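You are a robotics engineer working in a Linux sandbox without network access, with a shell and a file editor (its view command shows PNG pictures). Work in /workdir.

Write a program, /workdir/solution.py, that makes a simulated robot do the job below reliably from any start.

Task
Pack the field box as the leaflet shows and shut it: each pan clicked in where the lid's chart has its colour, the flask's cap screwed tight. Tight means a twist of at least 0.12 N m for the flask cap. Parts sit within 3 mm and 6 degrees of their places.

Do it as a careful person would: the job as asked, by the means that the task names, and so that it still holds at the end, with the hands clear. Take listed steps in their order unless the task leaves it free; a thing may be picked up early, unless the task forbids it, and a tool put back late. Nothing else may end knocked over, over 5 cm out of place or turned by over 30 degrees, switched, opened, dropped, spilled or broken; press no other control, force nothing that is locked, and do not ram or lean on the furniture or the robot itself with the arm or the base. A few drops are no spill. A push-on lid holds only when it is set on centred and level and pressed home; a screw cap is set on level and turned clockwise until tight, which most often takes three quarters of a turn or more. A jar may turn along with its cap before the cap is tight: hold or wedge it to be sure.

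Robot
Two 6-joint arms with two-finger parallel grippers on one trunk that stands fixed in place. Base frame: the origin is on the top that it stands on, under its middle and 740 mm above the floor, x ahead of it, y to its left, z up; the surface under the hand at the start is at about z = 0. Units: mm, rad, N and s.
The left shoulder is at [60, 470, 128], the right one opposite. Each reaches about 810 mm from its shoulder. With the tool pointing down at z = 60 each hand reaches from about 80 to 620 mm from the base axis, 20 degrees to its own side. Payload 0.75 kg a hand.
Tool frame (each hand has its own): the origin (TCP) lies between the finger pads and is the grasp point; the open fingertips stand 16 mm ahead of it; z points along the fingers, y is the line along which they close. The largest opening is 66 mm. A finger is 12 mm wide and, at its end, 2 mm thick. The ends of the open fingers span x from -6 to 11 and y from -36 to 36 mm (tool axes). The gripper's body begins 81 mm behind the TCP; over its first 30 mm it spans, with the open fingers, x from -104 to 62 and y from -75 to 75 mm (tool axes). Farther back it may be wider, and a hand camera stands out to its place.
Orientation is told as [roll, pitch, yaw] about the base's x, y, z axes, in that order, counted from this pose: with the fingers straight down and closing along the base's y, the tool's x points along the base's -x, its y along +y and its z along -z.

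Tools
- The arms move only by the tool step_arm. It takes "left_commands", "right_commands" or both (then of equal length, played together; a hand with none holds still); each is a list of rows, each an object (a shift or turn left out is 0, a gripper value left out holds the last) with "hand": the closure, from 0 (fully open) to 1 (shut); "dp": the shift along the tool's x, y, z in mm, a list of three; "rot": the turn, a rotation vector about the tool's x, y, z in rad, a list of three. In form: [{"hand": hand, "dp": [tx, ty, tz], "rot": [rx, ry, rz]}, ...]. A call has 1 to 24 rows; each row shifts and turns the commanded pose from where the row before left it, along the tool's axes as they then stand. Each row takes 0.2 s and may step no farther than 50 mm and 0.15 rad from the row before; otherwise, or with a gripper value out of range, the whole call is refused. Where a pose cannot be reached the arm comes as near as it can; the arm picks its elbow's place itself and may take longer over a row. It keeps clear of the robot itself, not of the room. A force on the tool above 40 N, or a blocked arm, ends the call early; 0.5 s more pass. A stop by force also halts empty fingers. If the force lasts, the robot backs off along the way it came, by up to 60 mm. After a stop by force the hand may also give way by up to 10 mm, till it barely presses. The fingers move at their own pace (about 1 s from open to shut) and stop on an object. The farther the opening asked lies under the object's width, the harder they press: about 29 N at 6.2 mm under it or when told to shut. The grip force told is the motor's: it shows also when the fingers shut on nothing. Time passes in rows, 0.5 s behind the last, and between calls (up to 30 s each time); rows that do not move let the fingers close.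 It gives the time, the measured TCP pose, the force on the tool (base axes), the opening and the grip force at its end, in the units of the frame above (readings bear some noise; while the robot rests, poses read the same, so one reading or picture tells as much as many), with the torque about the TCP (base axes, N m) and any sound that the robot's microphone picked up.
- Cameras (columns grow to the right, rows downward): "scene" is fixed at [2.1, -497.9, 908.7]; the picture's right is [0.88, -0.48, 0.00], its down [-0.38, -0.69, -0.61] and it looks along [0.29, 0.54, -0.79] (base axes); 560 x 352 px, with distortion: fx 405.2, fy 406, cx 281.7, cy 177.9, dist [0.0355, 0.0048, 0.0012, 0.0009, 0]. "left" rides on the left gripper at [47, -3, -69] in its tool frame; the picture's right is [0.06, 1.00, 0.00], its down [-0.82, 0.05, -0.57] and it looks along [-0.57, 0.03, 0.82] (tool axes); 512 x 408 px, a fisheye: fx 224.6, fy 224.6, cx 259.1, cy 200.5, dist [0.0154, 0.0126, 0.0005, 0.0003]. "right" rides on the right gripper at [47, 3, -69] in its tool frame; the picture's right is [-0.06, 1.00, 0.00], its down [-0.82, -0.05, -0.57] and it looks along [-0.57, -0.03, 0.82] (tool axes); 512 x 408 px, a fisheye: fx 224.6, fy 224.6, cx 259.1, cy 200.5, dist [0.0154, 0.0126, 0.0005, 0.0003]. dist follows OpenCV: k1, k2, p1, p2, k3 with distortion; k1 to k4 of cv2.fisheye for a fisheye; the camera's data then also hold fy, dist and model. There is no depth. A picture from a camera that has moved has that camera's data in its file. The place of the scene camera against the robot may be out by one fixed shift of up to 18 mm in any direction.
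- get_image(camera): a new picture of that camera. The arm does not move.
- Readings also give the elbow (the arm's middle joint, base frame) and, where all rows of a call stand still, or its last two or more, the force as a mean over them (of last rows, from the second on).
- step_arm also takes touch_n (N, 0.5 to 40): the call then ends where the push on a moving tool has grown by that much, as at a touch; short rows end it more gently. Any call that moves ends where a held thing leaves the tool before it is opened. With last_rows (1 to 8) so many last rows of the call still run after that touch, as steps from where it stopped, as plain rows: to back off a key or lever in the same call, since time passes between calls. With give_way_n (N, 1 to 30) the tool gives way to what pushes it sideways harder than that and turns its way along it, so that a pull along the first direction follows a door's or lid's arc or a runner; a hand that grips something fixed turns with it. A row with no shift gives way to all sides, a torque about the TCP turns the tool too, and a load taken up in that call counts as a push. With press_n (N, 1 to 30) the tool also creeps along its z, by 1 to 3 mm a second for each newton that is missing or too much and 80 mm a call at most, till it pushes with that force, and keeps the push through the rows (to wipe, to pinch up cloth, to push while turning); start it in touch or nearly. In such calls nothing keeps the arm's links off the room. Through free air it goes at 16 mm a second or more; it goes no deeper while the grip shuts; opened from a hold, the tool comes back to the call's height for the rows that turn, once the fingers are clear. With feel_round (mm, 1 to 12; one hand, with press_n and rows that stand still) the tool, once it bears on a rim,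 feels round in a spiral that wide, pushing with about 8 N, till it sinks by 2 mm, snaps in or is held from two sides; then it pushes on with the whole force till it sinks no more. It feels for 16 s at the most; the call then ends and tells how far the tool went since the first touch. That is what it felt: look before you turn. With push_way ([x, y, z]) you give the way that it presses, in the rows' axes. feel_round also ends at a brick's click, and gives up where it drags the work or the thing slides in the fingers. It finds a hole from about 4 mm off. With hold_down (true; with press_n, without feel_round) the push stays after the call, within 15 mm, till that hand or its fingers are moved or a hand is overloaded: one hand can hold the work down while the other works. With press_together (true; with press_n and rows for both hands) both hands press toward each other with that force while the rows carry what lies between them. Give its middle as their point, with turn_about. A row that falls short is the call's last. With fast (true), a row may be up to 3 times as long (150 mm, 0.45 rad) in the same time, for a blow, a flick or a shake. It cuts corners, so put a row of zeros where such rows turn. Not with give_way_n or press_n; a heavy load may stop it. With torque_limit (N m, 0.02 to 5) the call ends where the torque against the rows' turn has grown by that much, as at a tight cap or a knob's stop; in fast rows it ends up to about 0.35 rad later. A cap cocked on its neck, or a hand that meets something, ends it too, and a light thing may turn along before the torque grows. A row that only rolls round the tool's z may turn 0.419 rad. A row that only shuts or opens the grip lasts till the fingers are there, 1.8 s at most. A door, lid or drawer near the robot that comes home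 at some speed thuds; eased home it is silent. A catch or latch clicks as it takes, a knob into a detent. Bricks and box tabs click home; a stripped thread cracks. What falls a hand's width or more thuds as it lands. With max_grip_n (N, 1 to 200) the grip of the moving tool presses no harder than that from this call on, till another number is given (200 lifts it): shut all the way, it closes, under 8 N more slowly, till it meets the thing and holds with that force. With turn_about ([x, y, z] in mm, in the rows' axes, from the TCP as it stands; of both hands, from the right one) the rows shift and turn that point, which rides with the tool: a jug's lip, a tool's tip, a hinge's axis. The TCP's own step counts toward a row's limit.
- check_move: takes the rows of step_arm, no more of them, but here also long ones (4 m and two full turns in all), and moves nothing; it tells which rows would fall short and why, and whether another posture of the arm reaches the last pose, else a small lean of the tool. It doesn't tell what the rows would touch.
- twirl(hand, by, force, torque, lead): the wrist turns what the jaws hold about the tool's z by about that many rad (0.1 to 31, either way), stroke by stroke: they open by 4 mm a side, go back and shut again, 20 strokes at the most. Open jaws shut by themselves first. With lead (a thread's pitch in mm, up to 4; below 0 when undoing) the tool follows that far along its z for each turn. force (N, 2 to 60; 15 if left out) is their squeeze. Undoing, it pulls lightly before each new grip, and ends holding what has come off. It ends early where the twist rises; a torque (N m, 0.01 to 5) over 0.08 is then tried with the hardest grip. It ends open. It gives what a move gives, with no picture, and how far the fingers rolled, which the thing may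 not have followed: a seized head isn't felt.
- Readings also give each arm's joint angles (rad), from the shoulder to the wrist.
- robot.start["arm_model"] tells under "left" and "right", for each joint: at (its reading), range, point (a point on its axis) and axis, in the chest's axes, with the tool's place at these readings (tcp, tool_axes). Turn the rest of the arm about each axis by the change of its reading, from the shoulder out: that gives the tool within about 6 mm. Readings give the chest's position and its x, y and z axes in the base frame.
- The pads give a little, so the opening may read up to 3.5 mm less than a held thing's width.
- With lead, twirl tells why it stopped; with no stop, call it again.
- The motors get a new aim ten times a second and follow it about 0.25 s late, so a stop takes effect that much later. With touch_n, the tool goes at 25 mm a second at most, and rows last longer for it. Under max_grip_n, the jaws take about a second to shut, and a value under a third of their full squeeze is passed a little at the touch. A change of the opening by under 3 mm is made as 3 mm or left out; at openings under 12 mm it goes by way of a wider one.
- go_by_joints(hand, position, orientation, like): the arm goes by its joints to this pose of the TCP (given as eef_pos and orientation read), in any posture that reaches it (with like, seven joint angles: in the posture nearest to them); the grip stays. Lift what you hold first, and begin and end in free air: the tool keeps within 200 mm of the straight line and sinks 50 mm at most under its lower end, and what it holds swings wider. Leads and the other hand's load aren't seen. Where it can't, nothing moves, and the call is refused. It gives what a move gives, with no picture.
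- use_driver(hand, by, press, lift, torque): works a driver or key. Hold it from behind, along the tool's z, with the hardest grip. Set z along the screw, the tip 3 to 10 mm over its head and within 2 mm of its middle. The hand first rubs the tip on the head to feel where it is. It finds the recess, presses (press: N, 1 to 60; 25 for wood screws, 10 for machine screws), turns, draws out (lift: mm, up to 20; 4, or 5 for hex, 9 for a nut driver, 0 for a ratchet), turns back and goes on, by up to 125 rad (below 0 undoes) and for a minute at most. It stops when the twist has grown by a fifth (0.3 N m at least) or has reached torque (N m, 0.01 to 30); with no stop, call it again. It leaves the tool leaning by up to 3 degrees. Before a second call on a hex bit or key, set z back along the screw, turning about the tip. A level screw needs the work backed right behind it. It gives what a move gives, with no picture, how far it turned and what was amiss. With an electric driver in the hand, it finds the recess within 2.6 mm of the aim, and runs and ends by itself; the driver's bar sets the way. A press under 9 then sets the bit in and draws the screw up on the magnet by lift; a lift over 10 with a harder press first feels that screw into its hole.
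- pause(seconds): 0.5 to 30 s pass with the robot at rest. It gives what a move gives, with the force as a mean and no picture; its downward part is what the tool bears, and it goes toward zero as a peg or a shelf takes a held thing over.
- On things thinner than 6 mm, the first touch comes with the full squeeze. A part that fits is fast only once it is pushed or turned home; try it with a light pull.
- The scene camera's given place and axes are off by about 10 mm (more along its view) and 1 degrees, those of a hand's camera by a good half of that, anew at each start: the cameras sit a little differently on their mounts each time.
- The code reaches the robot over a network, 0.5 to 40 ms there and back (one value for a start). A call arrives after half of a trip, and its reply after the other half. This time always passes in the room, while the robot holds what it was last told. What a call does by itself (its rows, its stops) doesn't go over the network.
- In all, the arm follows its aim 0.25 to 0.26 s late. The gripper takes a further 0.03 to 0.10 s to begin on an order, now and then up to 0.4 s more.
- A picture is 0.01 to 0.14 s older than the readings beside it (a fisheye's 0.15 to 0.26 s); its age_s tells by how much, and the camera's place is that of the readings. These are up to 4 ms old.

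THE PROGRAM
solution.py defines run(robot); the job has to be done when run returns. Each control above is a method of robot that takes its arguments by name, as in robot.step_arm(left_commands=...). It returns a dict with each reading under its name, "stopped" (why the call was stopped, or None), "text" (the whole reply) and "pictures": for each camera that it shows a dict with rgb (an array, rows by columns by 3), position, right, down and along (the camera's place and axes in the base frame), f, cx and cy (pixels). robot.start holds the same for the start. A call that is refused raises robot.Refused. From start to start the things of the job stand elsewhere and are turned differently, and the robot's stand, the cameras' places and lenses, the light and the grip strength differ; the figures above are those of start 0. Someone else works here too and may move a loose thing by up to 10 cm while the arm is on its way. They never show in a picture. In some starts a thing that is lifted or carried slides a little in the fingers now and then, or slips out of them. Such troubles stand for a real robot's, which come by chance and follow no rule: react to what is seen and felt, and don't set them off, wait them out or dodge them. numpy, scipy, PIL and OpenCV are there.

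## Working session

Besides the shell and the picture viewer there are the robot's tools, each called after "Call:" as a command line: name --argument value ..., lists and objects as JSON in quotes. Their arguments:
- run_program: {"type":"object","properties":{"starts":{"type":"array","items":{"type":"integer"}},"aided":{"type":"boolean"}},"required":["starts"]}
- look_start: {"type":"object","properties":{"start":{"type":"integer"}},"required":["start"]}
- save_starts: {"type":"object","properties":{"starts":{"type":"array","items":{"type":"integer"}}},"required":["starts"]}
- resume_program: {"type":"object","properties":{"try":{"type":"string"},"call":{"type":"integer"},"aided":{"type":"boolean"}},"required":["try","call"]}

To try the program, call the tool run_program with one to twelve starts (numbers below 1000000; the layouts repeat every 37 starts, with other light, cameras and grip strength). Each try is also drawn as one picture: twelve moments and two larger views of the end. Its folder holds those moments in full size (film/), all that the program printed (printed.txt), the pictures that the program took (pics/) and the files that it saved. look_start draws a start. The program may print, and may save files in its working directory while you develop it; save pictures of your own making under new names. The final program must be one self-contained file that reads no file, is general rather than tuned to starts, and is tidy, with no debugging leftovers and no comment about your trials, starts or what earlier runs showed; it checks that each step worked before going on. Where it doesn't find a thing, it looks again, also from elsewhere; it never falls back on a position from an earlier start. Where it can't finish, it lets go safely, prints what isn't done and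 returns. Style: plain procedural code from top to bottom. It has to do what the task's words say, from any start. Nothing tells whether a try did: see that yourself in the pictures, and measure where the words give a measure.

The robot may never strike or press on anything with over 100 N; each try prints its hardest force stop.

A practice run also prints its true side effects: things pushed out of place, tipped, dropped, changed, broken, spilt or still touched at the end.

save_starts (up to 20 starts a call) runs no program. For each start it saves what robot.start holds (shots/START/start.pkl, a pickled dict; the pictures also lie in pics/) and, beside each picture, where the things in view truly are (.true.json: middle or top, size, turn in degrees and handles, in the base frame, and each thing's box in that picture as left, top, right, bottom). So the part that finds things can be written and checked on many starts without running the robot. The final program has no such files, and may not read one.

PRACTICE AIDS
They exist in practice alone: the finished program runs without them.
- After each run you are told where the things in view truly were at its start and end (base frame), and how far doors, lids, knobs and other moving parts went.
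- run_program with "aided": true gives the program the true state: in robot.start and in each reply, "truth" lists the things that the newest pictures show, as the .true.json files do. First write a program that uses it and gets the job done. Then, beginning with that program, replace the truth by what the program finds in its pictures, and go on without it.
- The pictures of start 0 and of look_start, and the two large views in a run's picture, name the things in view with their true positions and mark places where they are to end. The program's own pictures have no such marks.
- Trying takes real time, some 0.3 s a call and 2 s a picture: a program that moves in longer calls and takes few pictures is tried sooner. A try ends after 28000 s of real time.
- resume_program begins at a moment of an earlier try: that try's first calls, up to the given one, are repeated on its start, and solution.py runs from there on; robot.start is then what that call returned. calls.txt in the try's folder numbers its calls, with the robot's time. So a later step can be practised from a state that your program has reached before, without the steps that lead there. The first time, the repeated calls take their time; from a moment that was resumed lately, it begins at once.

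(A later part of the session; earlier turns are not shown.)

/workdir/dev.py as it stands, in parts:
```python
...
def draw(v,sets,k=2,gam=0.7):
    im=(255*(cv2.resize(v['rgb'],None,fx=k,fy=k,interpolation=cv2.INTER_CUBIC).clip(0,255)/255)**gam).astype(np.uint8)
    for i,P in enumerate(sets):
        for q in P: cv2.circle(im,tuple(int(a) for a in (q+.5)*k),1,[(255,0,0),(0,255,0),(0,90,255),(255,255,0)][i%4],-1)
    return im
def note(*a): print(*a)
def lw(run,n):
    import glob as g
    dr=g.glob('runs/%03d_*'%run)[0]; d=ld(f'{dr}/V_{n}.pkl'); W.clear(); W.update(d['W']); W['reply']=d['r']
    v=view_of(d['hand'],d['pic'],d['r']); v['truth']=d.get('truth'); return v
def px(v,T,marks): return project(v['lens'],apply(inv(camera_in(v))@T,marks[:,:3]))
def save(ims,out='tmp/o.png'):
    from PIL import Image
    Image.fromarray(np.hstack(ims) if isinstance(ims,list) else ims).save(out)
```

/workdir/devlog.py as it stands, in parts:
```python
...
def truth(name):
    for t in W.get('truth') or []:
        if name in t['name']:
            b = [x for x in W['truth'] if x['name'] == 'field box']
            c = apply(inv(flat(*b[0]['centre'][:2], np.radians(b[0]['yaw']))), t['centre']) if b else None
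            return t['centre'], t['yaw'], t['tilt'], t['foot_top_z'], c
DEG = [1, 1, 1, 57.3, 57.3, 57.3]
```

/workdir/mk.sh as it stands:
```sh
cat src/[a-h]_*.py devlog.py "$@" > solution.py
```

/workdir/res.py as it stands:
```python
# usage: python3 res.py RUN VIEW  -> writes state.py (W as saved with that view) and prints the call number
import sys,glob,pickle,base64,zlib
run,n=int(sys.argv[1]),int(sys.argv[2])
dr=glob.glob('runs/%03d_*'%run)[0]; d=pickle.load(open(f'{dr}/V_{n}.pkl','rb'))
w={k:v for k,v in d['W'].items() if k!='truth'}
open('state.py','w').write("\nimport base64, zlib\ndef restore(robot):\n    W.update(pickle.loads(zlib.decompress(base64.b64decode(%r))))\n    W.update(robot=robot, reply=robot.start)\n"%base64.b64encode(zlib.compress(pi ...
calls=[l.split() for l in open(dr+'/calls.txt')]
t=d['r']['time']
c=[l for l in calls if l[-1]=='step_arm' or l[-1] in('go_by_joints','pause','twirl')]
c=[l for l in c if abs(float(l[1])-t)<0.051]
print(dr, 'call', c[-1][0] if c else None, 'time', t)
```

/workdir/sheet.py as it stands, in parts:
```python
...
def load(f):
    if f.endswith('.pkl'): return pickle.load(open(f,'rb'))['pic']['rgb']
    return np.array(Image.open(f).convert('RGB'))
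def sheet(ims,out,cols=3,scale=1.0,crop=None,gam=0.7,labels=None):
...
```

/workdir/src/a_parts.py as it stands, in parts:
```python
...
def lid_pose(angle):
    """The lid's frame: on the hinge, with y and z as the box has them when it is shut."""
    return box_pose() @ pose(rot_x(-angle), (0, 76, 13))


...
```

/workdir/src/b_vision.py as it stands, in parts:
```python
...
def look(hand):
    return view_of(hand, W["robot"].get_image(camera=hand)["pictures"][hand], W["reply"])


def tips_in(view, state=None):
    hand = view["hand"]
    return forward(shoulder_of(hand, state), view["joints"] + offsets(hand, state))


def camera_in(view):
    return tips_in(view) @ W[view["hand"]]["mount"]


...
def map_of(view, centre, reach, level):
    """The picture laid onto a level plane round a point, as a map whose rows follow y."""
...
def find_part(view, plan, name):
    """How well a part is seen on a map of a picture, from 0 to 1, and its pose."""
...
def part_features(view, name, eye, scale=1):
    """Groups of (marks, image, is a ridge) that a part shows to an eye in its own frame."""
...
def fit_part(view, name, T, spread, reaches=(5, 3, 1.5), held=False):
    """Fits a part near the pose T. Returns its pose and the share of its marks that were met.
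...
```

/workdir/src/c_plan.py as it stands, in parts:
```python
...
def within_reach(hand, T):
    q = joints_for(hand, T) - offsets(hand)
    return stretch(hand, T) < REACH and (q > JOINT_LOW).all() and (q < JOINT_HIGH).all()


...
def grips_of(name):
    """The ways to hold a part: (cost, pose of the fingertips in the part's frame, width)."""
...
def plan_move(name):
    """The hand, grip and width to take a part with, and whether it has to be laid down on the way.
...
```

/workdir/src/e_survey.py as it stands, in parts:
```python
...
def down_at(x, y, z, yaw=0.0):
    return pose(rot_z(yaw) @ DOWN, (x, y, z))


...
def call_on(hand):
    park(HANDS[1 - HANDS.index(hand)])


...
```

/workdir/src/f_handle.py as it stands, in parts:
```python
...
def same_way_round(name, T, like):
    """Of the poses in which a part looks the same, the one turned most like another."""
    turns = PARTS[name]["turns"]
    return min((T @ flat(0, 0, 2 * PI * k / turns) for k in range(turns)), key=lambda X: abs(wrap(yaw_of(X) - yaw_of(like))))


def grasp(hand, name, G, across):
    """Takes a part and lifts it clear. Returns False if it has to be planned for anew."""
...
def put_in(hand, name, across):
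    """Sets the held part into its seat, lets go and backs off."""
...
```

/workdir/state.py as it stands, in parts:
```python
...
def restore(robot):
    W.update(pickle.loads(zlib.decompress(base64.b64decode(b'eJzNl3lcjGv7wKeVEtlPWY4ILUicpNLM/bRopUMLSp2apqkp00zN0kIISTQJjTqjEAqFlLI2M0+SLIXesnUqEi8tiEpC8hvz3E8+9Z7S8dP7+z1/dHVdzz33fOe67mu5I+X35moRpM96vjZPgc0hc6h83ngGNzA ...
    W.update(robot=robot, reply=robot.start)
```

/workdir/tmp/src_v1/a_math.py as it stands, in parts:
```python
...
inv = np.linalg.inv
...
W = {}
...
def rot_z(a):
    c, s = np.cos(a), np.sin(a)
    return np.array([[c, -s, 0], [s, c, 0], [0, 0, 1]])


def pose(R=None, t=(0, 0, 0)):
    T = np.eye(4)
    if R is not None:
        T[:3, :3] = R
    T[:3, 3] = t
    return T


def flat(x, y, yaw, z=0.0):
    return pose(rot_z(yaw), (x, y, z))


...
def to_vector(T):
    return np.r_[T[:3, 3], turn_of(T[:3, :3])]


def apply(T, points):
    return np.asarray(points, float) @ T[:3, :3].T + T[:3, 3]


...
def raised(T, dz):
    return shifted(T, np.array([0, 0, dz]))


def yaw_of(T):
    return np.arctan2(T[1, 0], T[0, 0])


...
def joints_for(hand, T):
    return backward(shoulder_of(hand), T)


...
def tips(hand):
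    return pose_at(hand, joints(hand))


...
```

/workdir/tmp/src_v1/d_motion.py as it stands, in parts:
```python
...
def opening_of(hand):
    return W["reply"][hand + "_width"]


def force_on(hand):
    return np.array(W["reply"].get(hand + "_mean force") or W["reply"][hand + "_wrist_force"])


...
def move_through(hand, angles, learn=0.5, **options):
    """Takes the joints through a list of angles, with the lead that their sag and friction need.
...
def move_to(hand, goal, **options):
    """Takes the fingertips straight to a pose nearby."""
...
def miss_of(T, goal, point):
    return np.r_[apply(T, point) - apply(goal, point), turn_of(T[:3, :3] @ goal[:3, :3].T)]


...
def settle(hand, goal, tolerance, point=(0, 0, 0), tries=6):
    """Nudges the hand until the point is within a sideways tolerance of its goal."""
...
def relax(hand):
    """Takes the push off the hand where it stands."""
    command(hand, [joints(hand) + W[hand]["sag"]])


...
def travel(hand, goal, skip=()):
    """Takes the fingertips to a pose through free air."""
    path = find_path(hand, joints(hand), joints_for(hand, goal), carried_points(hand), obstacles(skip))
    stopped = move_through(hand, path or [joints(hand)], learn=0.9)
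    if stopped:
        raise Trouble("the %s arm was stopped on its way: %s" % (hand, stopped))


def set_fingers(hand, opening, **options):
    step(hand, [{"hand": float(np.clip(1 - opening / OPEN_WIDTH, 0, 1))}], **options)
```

View /workdir/tmp/o.png

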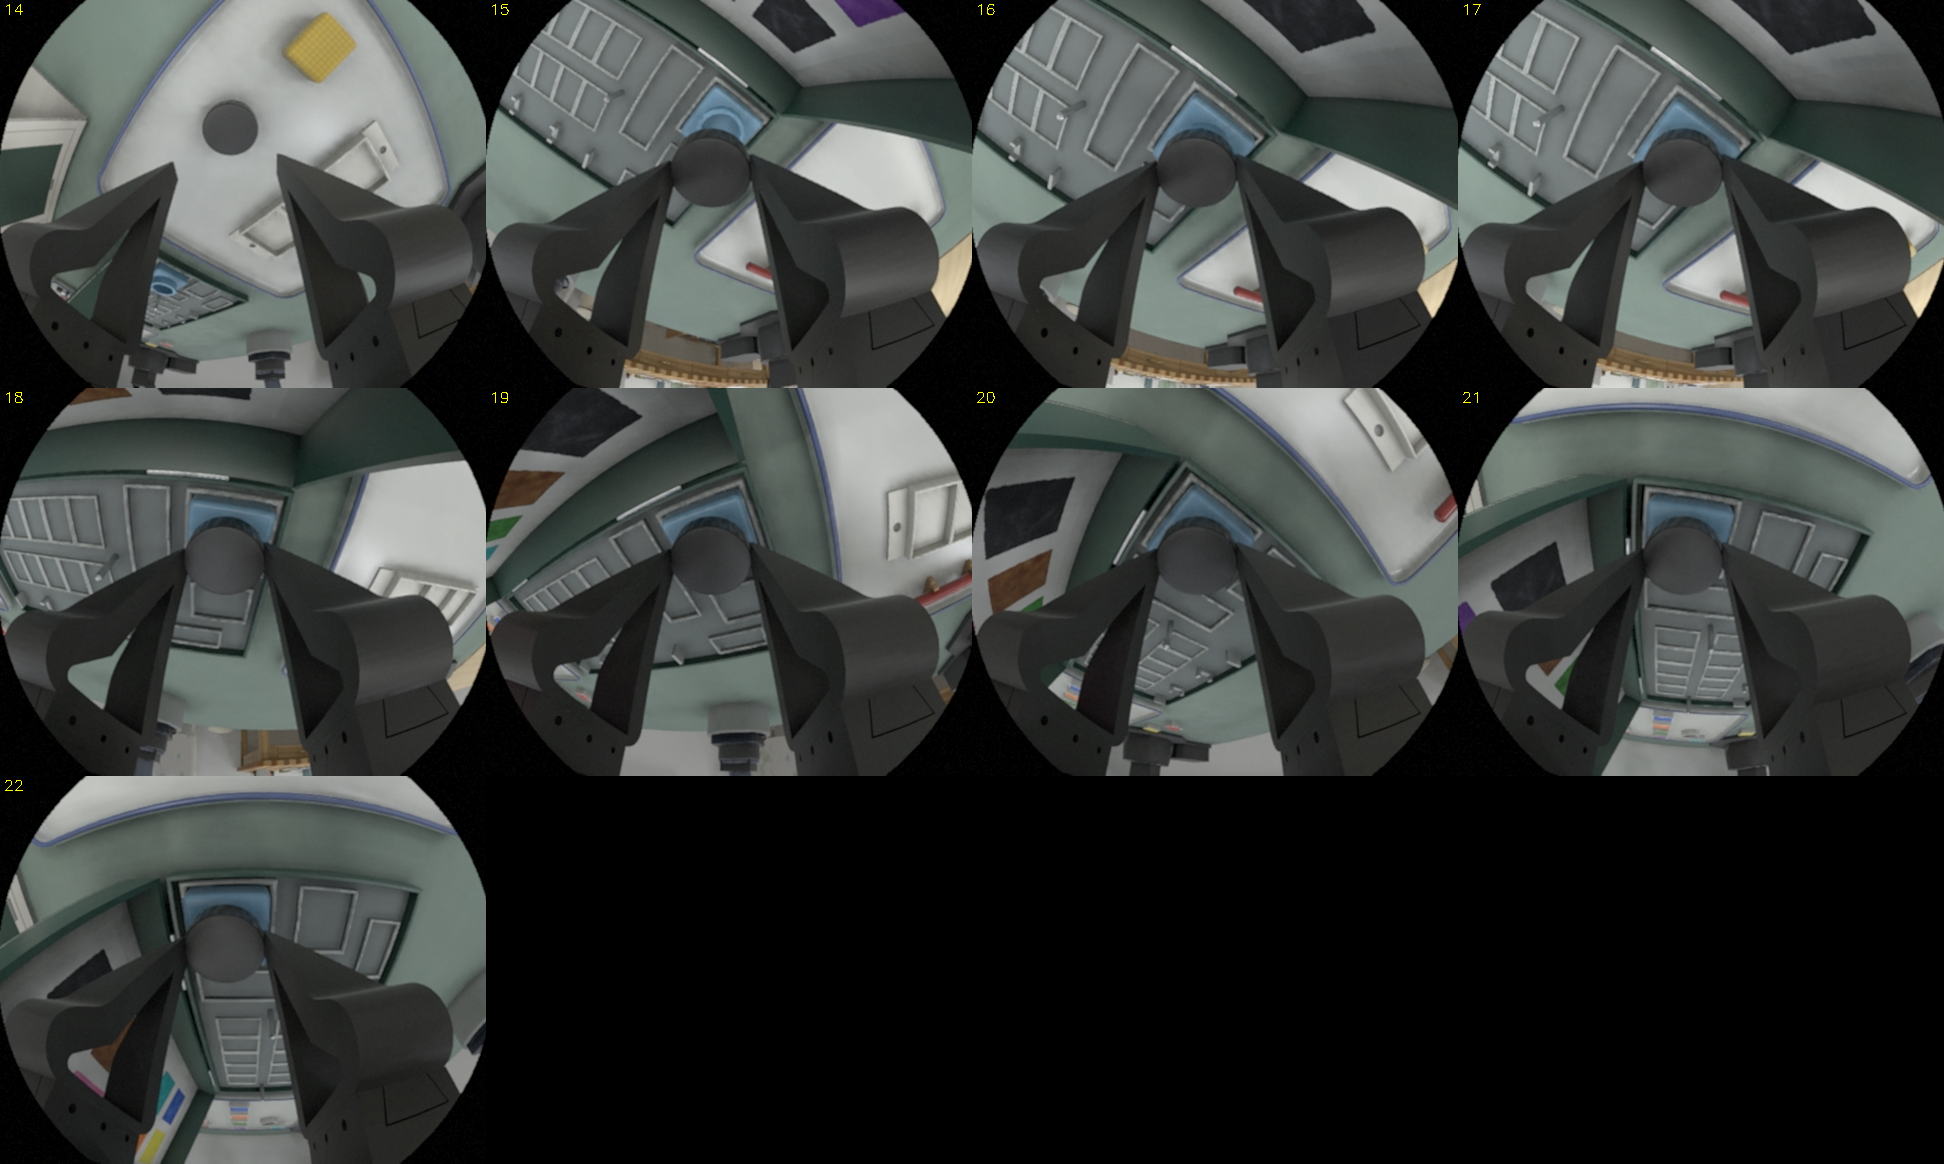

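```bash
cd /workdir && python3 res.py 23 22 && cat > exp6.py <<'E'

def tq(hand): return np.array(W['reply'][hand+'_torque'])
def tr(): return [ (t['name'],t['centre'],t['yaw'],t.get('foot_top_z')) for t in W['truth'] if t['name'] in('flask cap','field box','water flask')]
def run(robot):
    restore(robot); h='right'
    point=W[h]['held'][1][:3,3]
    end=tips(h); c=apply(end,point); total=130
    def at(deg,dz): return raised(pose(t=c)@pose(rot_z(np.radians(deg)))@pose(t=-c)@end,dz)
    for stroke in range(4):
        set_fingers(h,44)
        dz=tips(h)[2,3]-end[2,3]
        move_through(h,[joints_for(h,at(d,dz)) for d in range(10,131,10)])
        settle(h,at(130,dz),0.8,point,3)
        look(h); note(tr())
        set_fingers(h,0); note('closed',opening_of(h),force_on(h),tq(h))
        z0=tips(h)[2,3]-end[2,3]
        for k in range(1,14):
            g=at(130-10*k,z0-3*10*k/360)
            st=move_to(h,g,learn=0,rest=2); total+=10
            note('turn',total,miss_of(tips(h),g,point)*DEG,tips(h)[2,3],force_on(h),tq(h),st)
            if abs(tq(h)[2])>0.1:
                look(h); note(tr())
                W['m']=W.get('m',0)+1
                if W['m']>=3 or abs(tq(h)[2])>0.5: 
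                    relax(h); set_fingers(h,44); move_to(h,raised(tips(h),20)); look(h); return
E
sh mk.sh state.py exp6.py; cat > tmp/t4.py <<'E'
exec(open('dev.py').read())
v=lw(23,9); T=W['loose']['flask']; print(T[:3,3]); q,F=find_part(v,map_of(v,T[:3,3],56,17),'flask'); print(q,F[:3,3], W['state'])
G=part_features(v,'flask',apply(inv(F),camera_in(v)[:3,3])); a=np.vstack([px(v,F,g[0]) for g in G]); c=a.mean(0).astype(int)
save(draw(v,[a],5)[(c[1]-60)*5:(c[1]+60)*5,(c[0]-60)*5:(c[0]+60)*5])
print(W['right']['mount'][:3,3]); lw(21,23); print(W['right']['mount'][:3,3],W['state'])
E
python3 tmp/t4.py
```

```text
runs/023_start34 call 87 time 141.7
[ 368.32 -187.29   -1.06]
0.9218995554880662 [ 368.01 -191.18    4.16] [ -0.     0.     0.    -0.01   0.01  -0.1    0.67   1.31  -0.4   -0.    -0.01   0.     0.02   0.01  -0.04  -0.11  -1.9    0.24 256.22  18.93   4.74]
[ 49.24  12.42 -84.22]
[ 49.26  12.41 -84.21] [  0.     0.01  -0.01  -0.02   0.02  -0.1    1.24   1.03   1.07  -0.    -0.01   0.     0.02   0.01  -0.04  -0.56  -1.67   0.32 256.62  16.84   4.73]
```

View /workdir/tmp/o.png

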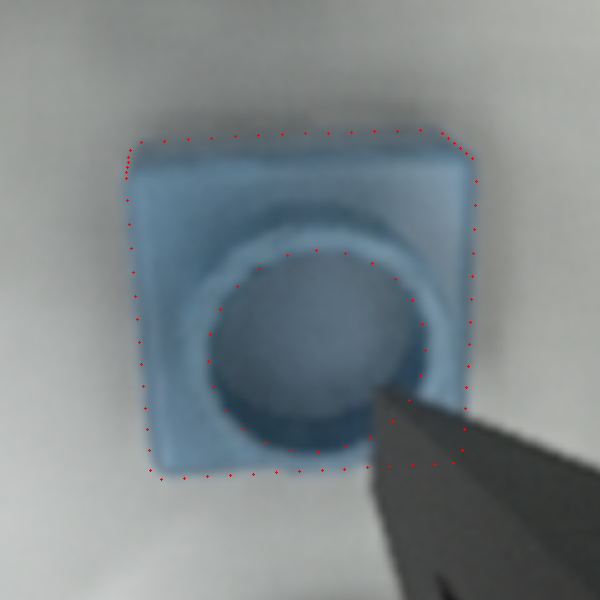

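```bash
cd /workdir && sed -n '/seen flask/,/closed/p' runs/023_start34/log.txt | cut -c1-200
```

```text
  66.1 seen flask 0.93 [-0.3  -3.89  5.22] ([370.0, -191.0, 18.0], -87.0, 0, [4.0, 31.0], array([215.74, 103.53,  18.  ]))
  66.1   settle [-26.48   4.48  28.43   0.62  -0.19   0.11] [ 2.87 -8.03  1.3  10.46 -3.82 -2.44]
  67.4   settle [ 0.02 -0.79  0.75 -0.   -0.12  0.13] [ 3.22 -6.24 -0.09 11.28 -3.46 -1.37]
  67.4   settle [ 0.02 -0.79 24.75 -0.   -0.12  0.13] [ 3.22 -6.24 -0.09 11.28 -3.46 -1.37]
  68.3   settle [-1.72  2.45  1.37  0.19 -0.37  0.01] [-1.33 -3.46 -1.93 11.43 -0.89 -5.91]
  69.2   settle [ 0.16 -0.07 -0.03  0.08 -0.26  0.01] [-1.65 -3.41 -1.93 11.78 -0.89 -6.78]
  70.6 closed 41.00 26.80
```

Call:
resume_program --try "023_start34" --call 87 --aided true

```text
start 34: the program ran to its end; ended at 244 s after 78 calls; force stops 0; side effects: none; picture: runs/024_start34/film.png
truly, at the start (base frame, mm): field box middle [259.0, 21.0, 16.0], turned -88.0 degrees; white gouache tube middle [384.0, 227.0, 12.0], turned -87.0 degrees; water flask middle [370.0, -191.0, 18.0], turned -87.0 degrees; pocket sponge middle [379.0, -340.0, 15.0], turned -82.0 degrees; pink eraser middle [384.0, 282.0, 12.0], turned 0.0 degrees; pocket brush middle [204.0, -275.0, 18.0], turned -87.0 degrees; mixing insert middle [280.0, -271.0, 10.0], turned -87.0 degrees; lemon pan middle [118.0, 336.0, 7.0], turned -93.0 degrees; tangerine pan middle [300.0, 282.0, 11.0], turned -86.0 degrees; vermilion pan middle [101.0, 271.0, 7.0], turned -106.0 degrees; opera pan middle [384.0, 338.0, 11.0], turned -96.0 degrees; mauve pan middle [300.0, 394.0, 11.0], turned -84.0 degrees; azure pan middle [300.0, 226.0, 11.0], turned -89.0 degrees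; lagoon pan middle [216.0, 394.0, 11.0], turned -94.0 degrees; leaf green pan middle [300.0, 338.0, 11.0], turned -82.0 degrees; earth brown pan middle [384.0, 394.0, 11.0], turned -87.0 degrees
truly, at the end (base frame, mm): field box middle [259.0, 21.0, 16.0], turned -88.0 degrees; white gouache tube middle [384.0, 227.0, 12.0], turned -87.0 degrees; water flask middle [304.0, -81.0, 19.0], turned 180.0 degrees; pocket sponge middle [379.0, -340.0, 15.0], turned -82.0 degrees; pink eraser middle [384.0, 282.0, 12.0], turned 0.0 degrees; pocket brush middle [204.0, -275.0, 18.0], turned -87.0 degrees; mixing insert middle [280.0, -271.0, 10.0], turned -87.0 degrees; lemon pan middle [118.0, 336.0, 7.0], turned -93.0 degrees; tangerine pan middle [300.0, 282.0, 11.0], turned -86.0 degrees; vermilion pan middle [101.0, 271.0, 7.0], turned -106.0 degrees; opera pan middle [384.0, 338.0, 11.0], turned -96.0 degrees; mauve pan middle [300.0, 394.0, 11.0], turned -84.0 degrees; azure pan middle [300.0, 226.0, 11.0], turned -89.0 degrees; lagoon pan middle [216.0, 394.0, 11.0], turned -94.0 degrees; leaf green pan middle [300.0, 338.0, 11.0], turned -82.0 degrees; earth brown pan middle [384.0, 394.0, 11.0], turned -87.0 degrees
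```

```bash
cd /workdir && cat runs/024_start34/log.txt | grep -v settle | cut -c1-200
```

```text
 152.5 look 23 right [302.06 -85.94  32.45]
 152.5 [('field box', [259.0, 21.0, 16.0], -88.0, [0.0, 31.0]), ('water flask', [304.0, -81.0, 19.0], -178.0, [5.0, 32.0])]
 154.0 closed 35.50 [ 0.33  1.36 -0.32] [ 0.12 -0.04  0.01]
 155.3 turn 140 [-0.36  1.03 -0.4   0.29  0.07  0.52] 32.46 [3.16 4.63 0.7 ] [-0.2  -0.01  0.07] None
 156.6 turn 150 [-0.4   0.9  -0.42  0.16 -0.05  0.44] 32.36 [2.8  5.28 0.83] [-0.13  0.09 -0.01] None
 157.9 turn 160 [-0.09  0.77 -0.34  0.18  0.03  0.12] 32.37 [2.16 4.42 0.82] [-0.14  0.09  0.01] None
 159.2 turn 170 [-0.31  0.95 -0.46 -0.01 -0.11  0.33] 32.16 [2.69 4.39 1.3 ] [-0.12  0.12  0.01] None
 160.6 turn 180 [-0.32  0.87 -0.48  0.01  0.02 -0.11] 32.06 [1.9  3.53 1.32] [-0.11  0.08 -0.01] None
 161.9 turn 190 [-0.19  0.68 -0.4  -0.08  0.04  0.2 ] 32.06 [1.96 4.27 0.16] [-0.08  0.16  0.  ] None
 163.2 turn 200 [-0.28  0.61 -0.32 -0.15  0.13  0.18] 32.06 [1.23 3.95 0.11] [-0.08  0.13  0.  ] None
 164.5 turn 210 [-0.47  0.42 -0.64 -0.06 -0.04  0.08] 31.65 [1.64 3.97 0.61] [-0.06  0.    0.02] None
 165.8 turn 220 [-0.21  0.92 -0.46  0.06 -0.    0.4 ] 31.75 [ 1.1   2.85 -0.07] [0.06 0.04 0.01] None
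 167.1 turn 230 [-0.6   0.57 -0.39 -0.06 -0.09  0.2 ] 31.73 [ 1.37  3.81 -0.04] [-0.08  0.14 -0.02] None
 168.4 turn 240 [-0.84  0.35 -0.11 -0.07  0.09  0.17] 31.93 [-0.58  0.45  0.23] [ 0.03  0.09 -0.01] None
 169.8 turn 250 [-0.69  0.63 -0.54 -0.02 -0.09  0.19] 31.41 [1.26 2.72 0.13] [-0.02  0.09 -0.03] None
 171.1 turn 260 [-0.87  0.55 -0.27  0.11  0.    0.17] 31.61 [-1.95 -1.7  -0.22] [0.12 0.04 0.02] None
 181.2 look 24 right [301.86 -86.2   33.15]
 181.2 [('field box', [259.0, 21.0, 16.0], -88.0, [0.0, 31.0]), ('water flask', [304.0, -81.0, 19.0], -180.0, [5.0, 32.0])]
 182.6 closed 35.50 [-1.09 -1.3   2.6 ] [-0.17  0.02 -0.01]
 183.9 turn 270 [-0.62  0.81 -0.02 -0.01  0.23  0.3 ] 31.97 [1.35 2.93 1.03] [-0.14  0.    0.05] None
 185.2 turn 280 [-0.72  1.25  0.08  0.06  0.04  0.21] 31.96 [1.49 2.59 3.51] [-0.18  0.14  0.03] None
 186.5 turn 290 [-0.79  1.15  0.06  0.07 -0.    0.53] 31.86 [1.83 4.3  0.81] [-0.13  0.04  0.05] None
 187.8 turn 300 [-1.1   0.6   0.14  0.1   0.13  0.33] 31.87 [ 0.91  1.95 -0.84] [ 0.16 -0.09  0.06] None
 189.2 turn 310 [-0.9   0.75  0.02 -0.11 -0.03  0.4 ] 31.66 [0.55 1.86 0.86] [0.   0.06 0.02] None
 190.5 turn 320 [-0.87  1.13  0.01  0.03  0.    0.2 ] 31.56 [0.41 1.84 0.85] [-0.12  0.18  0.01] None
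 191.8 turn 330 [-0.72  1.41 -0.11  0.1  -0.01  0.28] 31.36 [1.31 4.1  2.89] [-0.09  0.14  0.02] None
 193.1 turn 340 [-0.74  1.42 -0.14  0.19 -0.09  0.19] 31.25 [1.55 3.96 2.87] [-0.06  0.16  0.03] None
 194.4 turn 350 [-0.89  0.98  0.04 -0.06 -0.04  0.51] 31.34 [-0.31  0.73 -0.18] [ 0.08 -0.01  0.06] None
 195.7 turn 360 [-0.77  1.03  0.21  0.1  -0.13  0.19] 31.43 [1.51 3.84 3.99] [-0.02  0.13  0.02] None
 197.0 turn 370 [-0.81  0.96  0.38  0.19  0.07  0.51] 31.53 [-1.77 -2.37  0.26] [ 0.13 -0.02  0.05] None
 198.3 turn 380 [-0.94  1.02  0.46  0.18  0.07  0.31] 31.52 [-1.01 -1.13  0.87] [-0.04  0.07  0.02] None
 199.7 turn 390 [-0.98  0.98  0.43 -0.05 -0.23  0.28] 31.40 [-1.92 -2.19  0.1 ] [0.1  0.06 0.01] None
 207.2 look 25 right [301.43 -87.05  30.95]
 207.2 [('field box', [259.0, 21.0, 16.0], -88.0, [0.0, 31.0]), ('water flask', [304.0, -81.0, 19.0], -180.0, [5.0, 32.0])]
 208.7 closed 35.10 [-2.34 -3.5   0.45] [-0.06  0.   -0.01]
 210.0 turn 400 [-0.57  0.89 -0.31 -0.03  0.15  0.01] 30.86 [0.82 2.59 2.14] [-0.21  0.14  0.  ] None
 211.3 turn 410 [-0.7   1.28 -0.12  0.08 -0.02  0.5 ] 30.96 [1.3  2.85 3.75] [-0.24  0.17 -0.02] None
 212.6 turn 420 [-0.63  1.29 -0.03  0.16  0.13  0.58] 30.97 [2.2  4.18 1.06] [-0.17  0.03  0.04] None
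 213.9 turn 430 [-0.84  1.36 -0.25  0.22  0.01  0.61] 30.67 [1.84 4.34 1.94] [-0.18  0.14  0.  ] None
 215.2 turn 440 [-0.69  1.41 -0.06  0.09 -0.28  0.28] 30.75 [0.96 3.61 1.71] [ 0.07  0.11 -0.01] None
 216.5 turn 450 [-0.84  1.49 -0.19  0.19 -0.05  0.19] 30.56 [0.65 2.02 2.87] [ 0.03 -0.06  0.04] None
 217.8 turn 460 [-1.03  1.23 -0.21  0.12 -0.22  0.62] 30.45 [0.9  3.18 3.49] [-0.14  0.17  0.01] None
 219.1 turn 470 [-0.85  1.22 -0.13  0.11 -0.02  0.65] 30.45 [-1.44 -0.59 -0.31] [-0.09  0.03  0.05] None
 220.5 turn 480 [-1.    1.32 -0.16  0.08 -0.29  0.22] 30.33 [0.41 2.17 2.85] [0.03 0.14 0.02] None
 221.8 turn 490 [-1.03  1.01  0.92 -0.02  0.06  0.6 ] 31.34 [-1.81 -2.2  -1.28] [ 0.15 -0.04  0.04] None
 223.1 turn 500 [-0.81  1.3   0.49  0.04 -0.18  0.56] 30.82 [0.84 2.8  0.82] [-0.05  0.1   0.05] None
 224.4 turn 510 [-0.82  0.93  0.66  0.18  0.07  0.6 ] 30.93 [0.06 1.18 1.17] [-0.07  0.07  0.03] None
 225.7 turn 520 [-0.84  1.    0.73  0.23  0.    0.68] 30.91 [-1.1  -1.47  0.29] [-0.02  0.07  0.04] None
 235.8 look 26 right [301.1  -85.64  31.06]
 235.8 [('field box', [259.0, 21.0, 16.0], -88.0, [0.0, 31.0]), ('water flask', [304.0, -81.0, 19.0], -180.0, [5.0, 32.0])]
 237.2 closed 35.10 [0.77 0.85 0.39] [ 0.03 -0.02  0.01]
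 238.5 turn 530 [-0.93  0.89 -0.31  0.15 -0.02  0.81] 30.66 [2.84 4.71 2.35] [-0.15  0.14  0.13] None
 238.5 look 27 right [300.26 -85.1   30.66]
 238.5 [('field box', [259.0, 21.0, 16.0], -88.0, [0.0, 31.0]), ('water flask', [304.0, -81.0, 18.0], 180.0, [5.0, 32.0])]
 239.9 turn 540 [-0.83  0.98 -0.33  0.17 -0.06  1.93] 30.56 [1.63 2.73 4.34] [-0.25  0.09  0.21] None
 239.9 look 28 right [300.08 -84.52  30.56]
 239.9 [('field box', [259.0, 21.0, 16.0], -88.0, [0.0, 31.0]), ('water flask', [304.0, -81.0, 18.0], 180.0, [5.0, 32.0])]
 241.2 turn 550 [-1.02  1.01 -0.14  0.2   0.01  2.53] 30.66 [1.38 2.94 4.05] [-0.21  0.06  0.31] None
 241.2 look 29 right [299.68 -83.94  30.66]
 241.2 [('field box', [259.0, 21.0, 16.0], -88.0, [0.0, 31.0]), ('water flask', [304.0, -81.0, 18.0], 180.0, [5.0, 32.0])]
 244.0 look 30 right [299.61 -84.2   45.16]
```

```bash
cd /workdir
python3 res.py 24 30 && cat > exp7.py <<'E'

def run(robot):
    restore(robot); h='right'
    H=W[h]['held'][1]; W[h]['held']=None
    W['boxed']['cap']=raised(W['boxed']['flask'],19.5)
    move_to(h,raised(tips(h),20))
    name='insert'; note('=====', name)
    for i in range(3):
        h, index, G, across, spot = plan_move(name)
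        if grasp(h, name, G, across): break
    put_in(h, name, across)
    h='left'; call_on(h)
    set_fingers(h,0,max_grip_n=200)
    def at(deg,gap=3,u=-60,r=125):
        p=apply(lid_pose(np.radians(deg)),[u,-r,27+gap])
        return down_at(*p,W['state'][20]+0)@pose(t=(-4,0,0))
    note([within_reach(h,at(d)) for d in (108,90,60,30,0)])
    travel(h,raised(at(108,20),45)); look(h)
    move_to(h,at(108,20)); look(h)
    for d in (108,104,100,95,90,80,70):
        st=move_to(h,at(d),rest=2,learn=0); note(d,force_on(h),st)
        if d in(100,90,70): look(h); note([t for t in W['truth'] if 'box' in t['name']])
    move_to(h,at(70,25),rest=5); look(h); note([t for t in W['truth'] if 'box' in t['name']])
E
sh mk.sh state.py exp7.py
```

```text
runs/024_start34 call 164 time 244.0
```

Call:
resume_program --try "024_start34" --call 164 --aided true

```text
start 34: the program crashed; ended at 263 s after 11 calls; force stops 0; side effects: none; picture: runs/025_start34/film.png
truly, at the start (base frame, mm): field box middle [259.0, 21.0, 16.0], turned -88.0 degrees; white gouache tube middle [384.0, 227.0, 12.0], turned -87.0 degrees; water flask middle [370.0, -191.0, 18.0], turned -87.0 degrees; pocket sponge middle [379.0, -340.0, 15.0], turned -82.0 degrees; pink eraser middle [384.0, 282.0, 12.0], turned 0.0 degrees; pocket brush middle [204.0, -275.0, 18.0], turned -87.0 degrees; mixing insert middle [280.0, -271.0, 10.0], turned -87.0 degrees; lemon pan middle [118.0, 336.0, 7.0], turned -93.0 degrees; tangerine pan middle [300.0, 282.0, 11.0], turned -86.0 degrees; vermilion pan middle [101.0, 271.0, 7.0], turned -106.0 degrees; opera pan middle [384.0, 338.0, 11.0], turned -96.0 degrees; mauve pan middle [300.0, 394.0, 11.0], turned -84.0 degrees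; azure pan middle [300.0, 226.0, 11.0], turned -89.0 degrees; lagoon pan middle [216.0, 394.0, 11.0], turned -94.0 degrees; leaf green pan middle [300.0, 338.0, 11.0], turned -82.0 degrees; earth brown pan middle [384.0, 394.0, 11.0], turned -87.0 degrees
truly, at the end (base frame, mm): field box middle [259.0, 21.0, 16.0], turned -88.0 degrees; white gouache tube middle [384.0, 227.0, 12.0], turned -87.0 degrees; water flask middle [304.0, -81.0, 19.0], turned 180.0 degrees; pocket sponge middle [379.0, -340.0, 15.0], turned -82.0 degrees; pink eraser middle [384.0, 282.0, 12.0], turned 0.0 degrees; pocket brush middle [204.0, -275.0, 18.0], turned -87.0 degrees; mixing insert middle [276.0, -271.0, 10.0], turned -87.0 degrees; lemon pan middle [118.0, 336.0, 7.0], turned -93.0 degrees; tangerine pan middle [300.0, 282.0, 11.0], turned -86.0 degrees; vermilion pan middle [101.0, 271.0, 7.0], turned -106.0 degrees; opera pan middle [384.0, 338.0, 11.0], turned -96.0 degrees; mauve pan middle [300.0, 394.0, 11.0], turned -84.0 degrees; azure pan middle [300.0, 226.0, 11.0], turned -89.0 degrees; lagoon pan middle [216.0, 394.0, 11.0], turned -94.0 degrees; leaf green pan middle [300.0, 338.0, 11.0], turned -82.0 degrees; earth brown pan middle [384.0, 394.0, 11.0], turned -87.0 degrees
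Traceback (most recent call last):
  File "solution.py", line 1512, in run
    put_in(h, name, across)
    ~~~~~~^^^^^^^^^^^^^^^^^
  File "solution.py", line 1431, in put_in
    seat, gate = bring(hand, name, across)
                 ~~~~~^^^^^^^^^^^^^^^^^^^^
  File "solution.py", line 1394, in bring
    travel(hand, way_in(hand, name, box_pose() @ seat, G, across + 5, near_seat(name))[1])
    ~~~~~~^^^^^^^^^^^^^^^^^^^^^^^^^^^^^^^^^^^^^^^^^^^^^^^^^^^^^^^^^^^^^^^^^^^^^^^^^^^^^^^^
  File "solution.py", line 1205, in travel
    raise Trouble("the %s arm was stopped on its way: %s" % (hand, stopped))
<run_path>.Trouble: the right arm was stopped on its way: stopped in row 5 (right hand): the held thing left the tool; the commanded pose is now the measured one
```

```bash
cd /workdir && cat runs/025_start34/log.txt | head -20 | cut -c1-200; cat runs/025_start34/calls.txt | tail -12; ls runs/025_start34/film
```

```text
 244.9 ===== insert
 244.9 plan insert 0.59 0.59 ('right', 2) [3.45 0.   4.3  0.   2.97 0.  ] None
 247.0 path 7 2.12 [13.48 20.  ]
 254.8 look 31 right [ 276.49 -265.79   66.56]
 254.8 seen insert 0.90 [ 4.6  -3.52  3.  ] ([280.0, -271.0, 10.0], -87.0, 0, [4.0, 15.0], array([292.56,  10.8 ,  10.  ]))
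 254.8   settle [-3.27  4.22 36.77  0.34 -0.4  -0.09] [ 0.24 -0.62 -4.14 13.54 -3.11 -2.22]
 256.3   settle [ 0.03  0.36  0.01  0.01 -0.26 -0.36] [-1.5   0.51 -5.47 15.47 -0.13 -7.95]
 256.3   settle [ 0.03  0.36 22.01  0.01 -0.26 -0.36] [-1.5   0.51 -5.47 15.47 -0.13 -7.95]
 257.2   settle [ 0.19 -0.2   0.74 -0.02 -0.29 -0.4 ] [ -1.54   2.92  -6.79  18.19   1.64 -14.2 ]
 258.7 closed 51.10 27.50
 260.7 path 7 2.50 [20. 20.]
 263.0 step [] stopped in row 5 (right hand): the held thing left the tool; the commanded pose is now the measured one
164 244.0 s step_arm
165 244.9 s step_arm
166 247.0 s step_arm
167 252.7 s step_arm
168 254.8 s step_arm
169 254.8 s get_image
170 256.3 s step_arm
171 257.2 s step_arm
172 258.7 s step_arm
173 259.6 s step_arm
174 260.7 s step_arm
175 263.0 s step_arm
00_140s.png
01_149s.png
02_157s.png
03_166s.png
04_177s.png
05_188s.png
06_210s.png
07_222s.png
08_234s.png
09_247s.png
10_261s.png
11_263s.png
```

View /workdir/runs/025_start34/film.png

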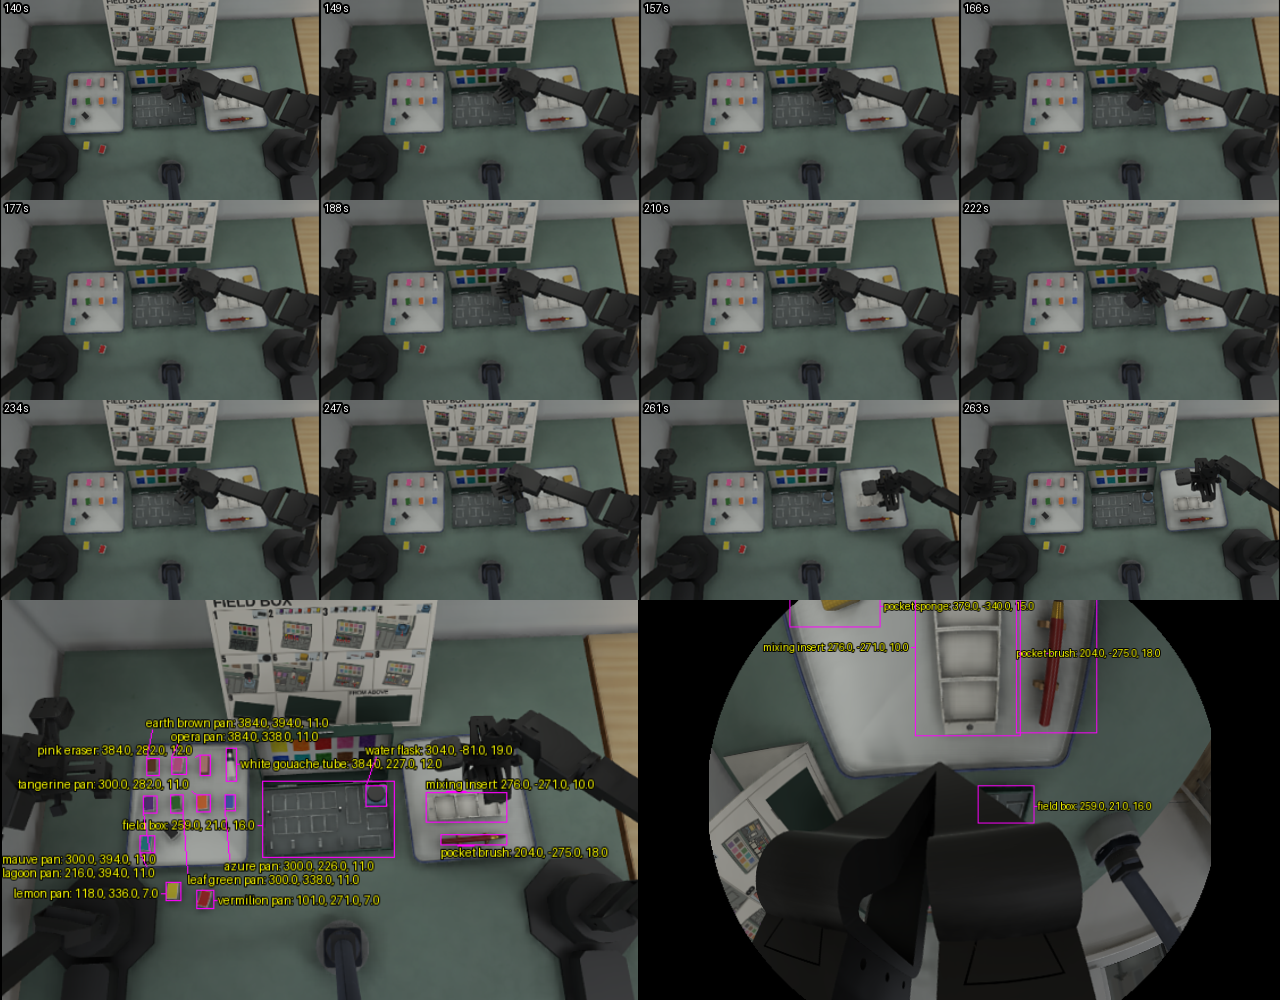

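```bash
cd /workdir && python3 res.py 25 31 && cat > exp7.py <<'E'

def run(robot):
    restore(robot); h='right'; name='insert'
    view=look(h); T=W['loose'][name]
    q,T=find_part(view, map_of(view, T[:3, 3], 116, 15), name); T=same_way_round(name,T,W['loose'][name]); T=flat(*T[:2,3],yaw_of(T),T[2,3]); note(T[:3,3])
    G=list(grips_of(name))[2][1]
    settle(h,raised(T@G,20),1.5); settle(h,T@G,1.5,tries=2); look(h)
    set_fingers(h,0); note(opening_of(h))
    H=inv(tips(h))@T; W[h]['held']=(name,H); del W['loose'][name]
    for dz in (0,6,20,40,55,55,80,110):
        st=move_to(h,raised(T@G,dz),rest=2)
        view=look(h); F,share=fit_part(view,name,tips_in(view)@H,[3,1,3,.05,.1,.03],(5,3,1.5),True)
        note(dz,st,opening_of(h),W['reply'][h+'_gripper_force'],share,to_vector(inv(tips_in(view))@F@inv(H))*DEG,truth(name))
E
sh mk.sh state.py exp7.py
```

```text
runs/025_start34 call 168 time 254.8
```

Call:
resume_program --try "025_start34" --call 168 --aided true

```text
start 34: the program ran to its end; ended at 268 s after 21 calls; force stops 0; side effects: none; picture: runs/026_start34/film.png
truly, at the start (base frame, mm): field box middle [259.0, 21.0, 16.0], turned -88.0 degrees; white gouache tube middle [384.0, 227.0, 12.0], turned -87.0 degrees; water flask middle [370.0, -191.0, 18.0], turned -87.0 degrees; pocket sponge middle [379.0, -340.0, 15.0], turned -82.0 degrees; pink eraser middle [384.0, 282.0, 12.0], turned 0.0 degrees; pocket brush middle [204.0, -275.0, 18.0], turned -87.0 degrees; mixing insert middle [280.0, -271.0, 10.0], turned -87.0 degrees; lemon pan middle [118.0, 336.0, 7.0], turned -93.0 degrees; tangerine pan middle [300.0, 282.0, 11.0], turned -86.0 degrees; vermilion pan middle [101.0, 271.0, 7.0], turned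 -106.0 degrees; opera pan middle [384.0, 338.0, 11.0], turned -96.0 degrees; mauve pan middle [300.0, 394.0, 11.0], turned -84.0 degrees; azure pan middle [300.0, 226.0, 11.0], turned -89.0 degrees; lagoon pan middle [216.0, 394.0, 11.0], turned -94.0 degrees; leaf green pan middle [300.0, 338.0, 11.0], turned -82.0 degrees; earth brown pan middle [384.0, 394.0, 11.0], turned -87.0 degrees
truly, at the end (base frame, mm): field box middle [259.0, 21.0, 16.0], turned -88.0 degrees; white gouache tube middle [384.0, 227.0, 12.0], turned -87.0 degrees; water flask middle [304.0, -81.0, 19.0], turned 180.0 degrees; pocket sponge middle [379.0, -340.0, 15.0], turned -82.0 degrees; pink eraser middle [384.0, 282.0, 12.0], turned 0.0 degrees; pocket brush middle [204.0, -275.0, 18.0], turned -87.0 degrees; mixing insert middle [280.0, -271.0, 10.0], turned -87.0 degrees; lemon pan middle [118.0, 336.0, 7.0], turned -93.0 degrees; tangerine pan middle [300.0, 282.0, 11.0], turned -86.0 degrees; vermilion pan middle [101.0, 271.0, 7.0], turned -106.0 degrees; opera pan middle [384.0, 338.0, 11.0], turned -96.0 degrees; mauve pan middle [300.0, 394.0, 11.0], turned -84.0 degrees; azure pan middle [300.0, 226.0, 11.0], turned -89.0 degrees; lagoon pan middle [216.0, 394.0, 11.0], turned -94.0 degrees; leaf green pan middle [300.0, 338.0, 11.0], turned -82.0 degrees; earth brown pan middle [384.0, 394.0, 11.0], turned -87.0 degrees
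```

```bash
cd /workdir && cat runs/026_start34/log.txt | grep -v look | cut -c1-200; python3 -c "
from sheet import *
ns=[32,33,34,35,36,37,38,39]
sheet([load('runs/026_start34/V_%d.pkl'%n) for n in ns],'tmp/o.png',cols=4,scale=0.95,labels=ns)
"
```

```text
 254.8 [ 280.06 -273.45    3.66]
 254.8   settle [-3.27  4.22 38.8   0.34 -0.4  -0.08] [ 0.24 -0.62 -4.14 13.54 -3.11 -2.22]
 256.3   settle [ 0.05  0.36 -0.07  0.01 -0.27 -0.36] [-1.5   0.41 -5.51 15.48  0.02 -7.98]
 256.3   settle [ 0.05  0.36 19.93  0.01 -0.27 -0.36] [-1.5   0.41 -5.51 15.48  0.02 -7.98]
 257.2   settle [ 0.19 -0.1   0.36 -0.02 -0.29 -0.29] [ -1.69   2.16  -6.86  17.93   2.32 -13.02]
 258.8 51.10
 259.9 0 None 51.10 26.70 0.92 [-0.31 -0.3  -0.2   0.08  0.23  0.14] ([280.0, -271.0, 10.0], -86.0, 0, [4.0, 16.0], array([292.56,  10.8 ,  10.  ]))
 261.1 6 None 51.10 27.70 0.92 [-0.24 -0.28 -0.25  0.12  0.25  0.13] ([280.0, -272.0, 16.0], -87.0, 0, [9.0, 22.0], array([293.55,  10.76,  16.  ]))
 262.4 step [] stopped in row 3 (right hand): the held thing left the tool; the commanded pose is now the measured one
 262.4 20 stopped in row 3 (right hand): the held thing left the tool; the commanded pose is now the measured one 18.30 0.20 0.62 [-2.76 -2.46  1.84  0.49 -7.02  0.85] ([280.0, -271.0, 10.0], -87.0, 0
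 263.5 40 None 0.00 14.10 0.16 [ 0.4   1.08 -1.27 -1.34 -6.22 -4.62] ([280.0, -271.0, 10.0], -87.0, 0, [4.0, 15.0], array([292.56,  10.8 ,  10.  ]))
 264.7 55 None 0.00 14.20 0.38 [-3.57 -1.3   3.64 -2.59 -2.28  1.41] ([280.0, -271.0, 10.0], -87.0, 0, [4.0, 15.0], array([292.56,  10.8 ,  10.  ]))
 265.9 55 None 0.00 14.30 0.38 [-3.68 -0.32  0.24  0.9  -6.33  0.03] ([280.0, -271.0, 10.0], -87.0, 0, [4.0, 15.0], array([292.56,  10.8 ,  10.  ]))
 267.0 80 None 0.00 14.00 0.44 [-1.75 -1.59  0.7  -2.6  -1.82 -0.43] ([280.0, -271.0, 10.0], -87.0, 0, [4.0, 15.0], array([292.56,  10.8 ,  10.  ]))
 268.4 110 None 0.00 14.50 0.23 [ 2.63  0.87 -1.81  1.28  4.38  0.6 ] ([280.0, -271.0, 10.0], -87.0, 0, [4.0, 15.0], array([292.56,  10.8 ,  10.  ]))
```

View /workdir/tmp/o.png

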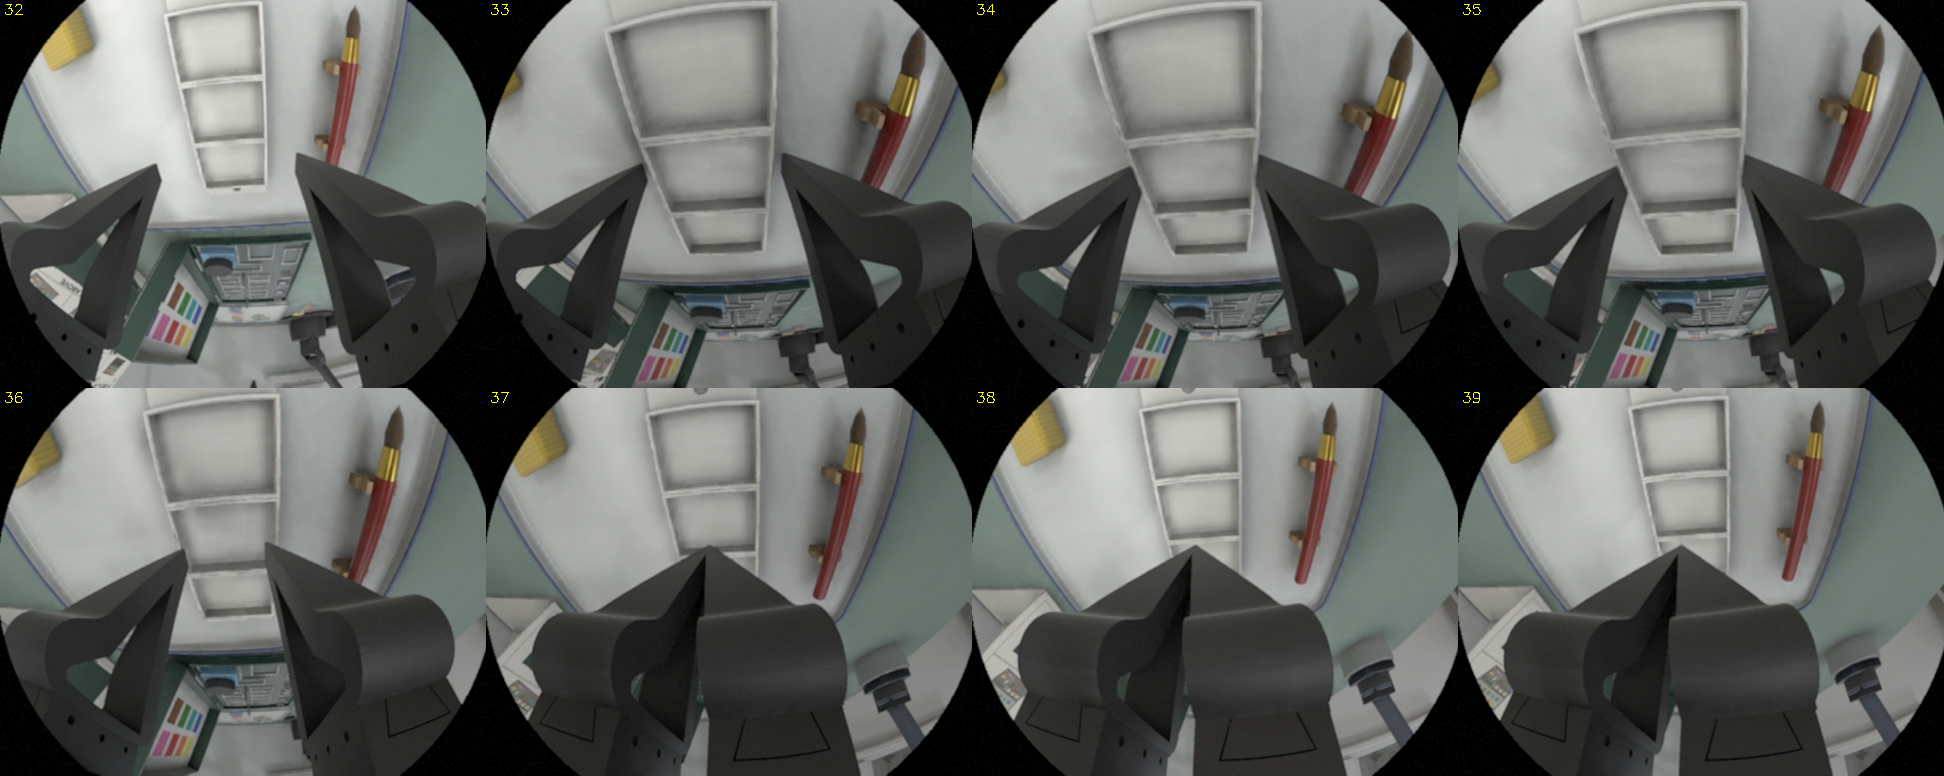

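```bash
cd /workdir && python3 res.py 26 41 && cat > exp8.py <<'E'

def lidtruth(): return [{k:v for k,v in t.items() if k in('name','centre','yaw','angle','handles','handle')} for t in W['truth'] if 'box' in t['name']]
def run(robot):
    restore(robot); W['right']['held']=None
    h='left'; call_on(h)
    set_fingers(h,0,max_grip_n=200)
    def at(deg,gap=2,u=-40,r=125):
        p=apply(lid_pose(np.radians(deg)),[u,-r,27+gap])
        return down_at(*p,W['state'][20]+0)@pose(t=(-4,0,0))
    note([within_reach(h,at(d)) for d in (108,90,60,30,0)])
    travel(h,raised(at(108,20),65)); look(h); note(W['truth'])
    move_to(h,at(108,20)); look(h)
    for d in (108,104,100,95,90,80,70):
        st=move_to(h,at(d),rest=2,learn=0); note(d,force_on(h),miss_of(tips(h),at(d),(0,0,0))[:3],st)
        if d in(100,90,70): look(h); note(lidtruth())
    move_to(h,at(70,25),rest=5); look(h); note(lidtruth())
E
sh mk.sh state.py exp8.py
```

```text
runs/026_start34 call 188 time 268.4
```

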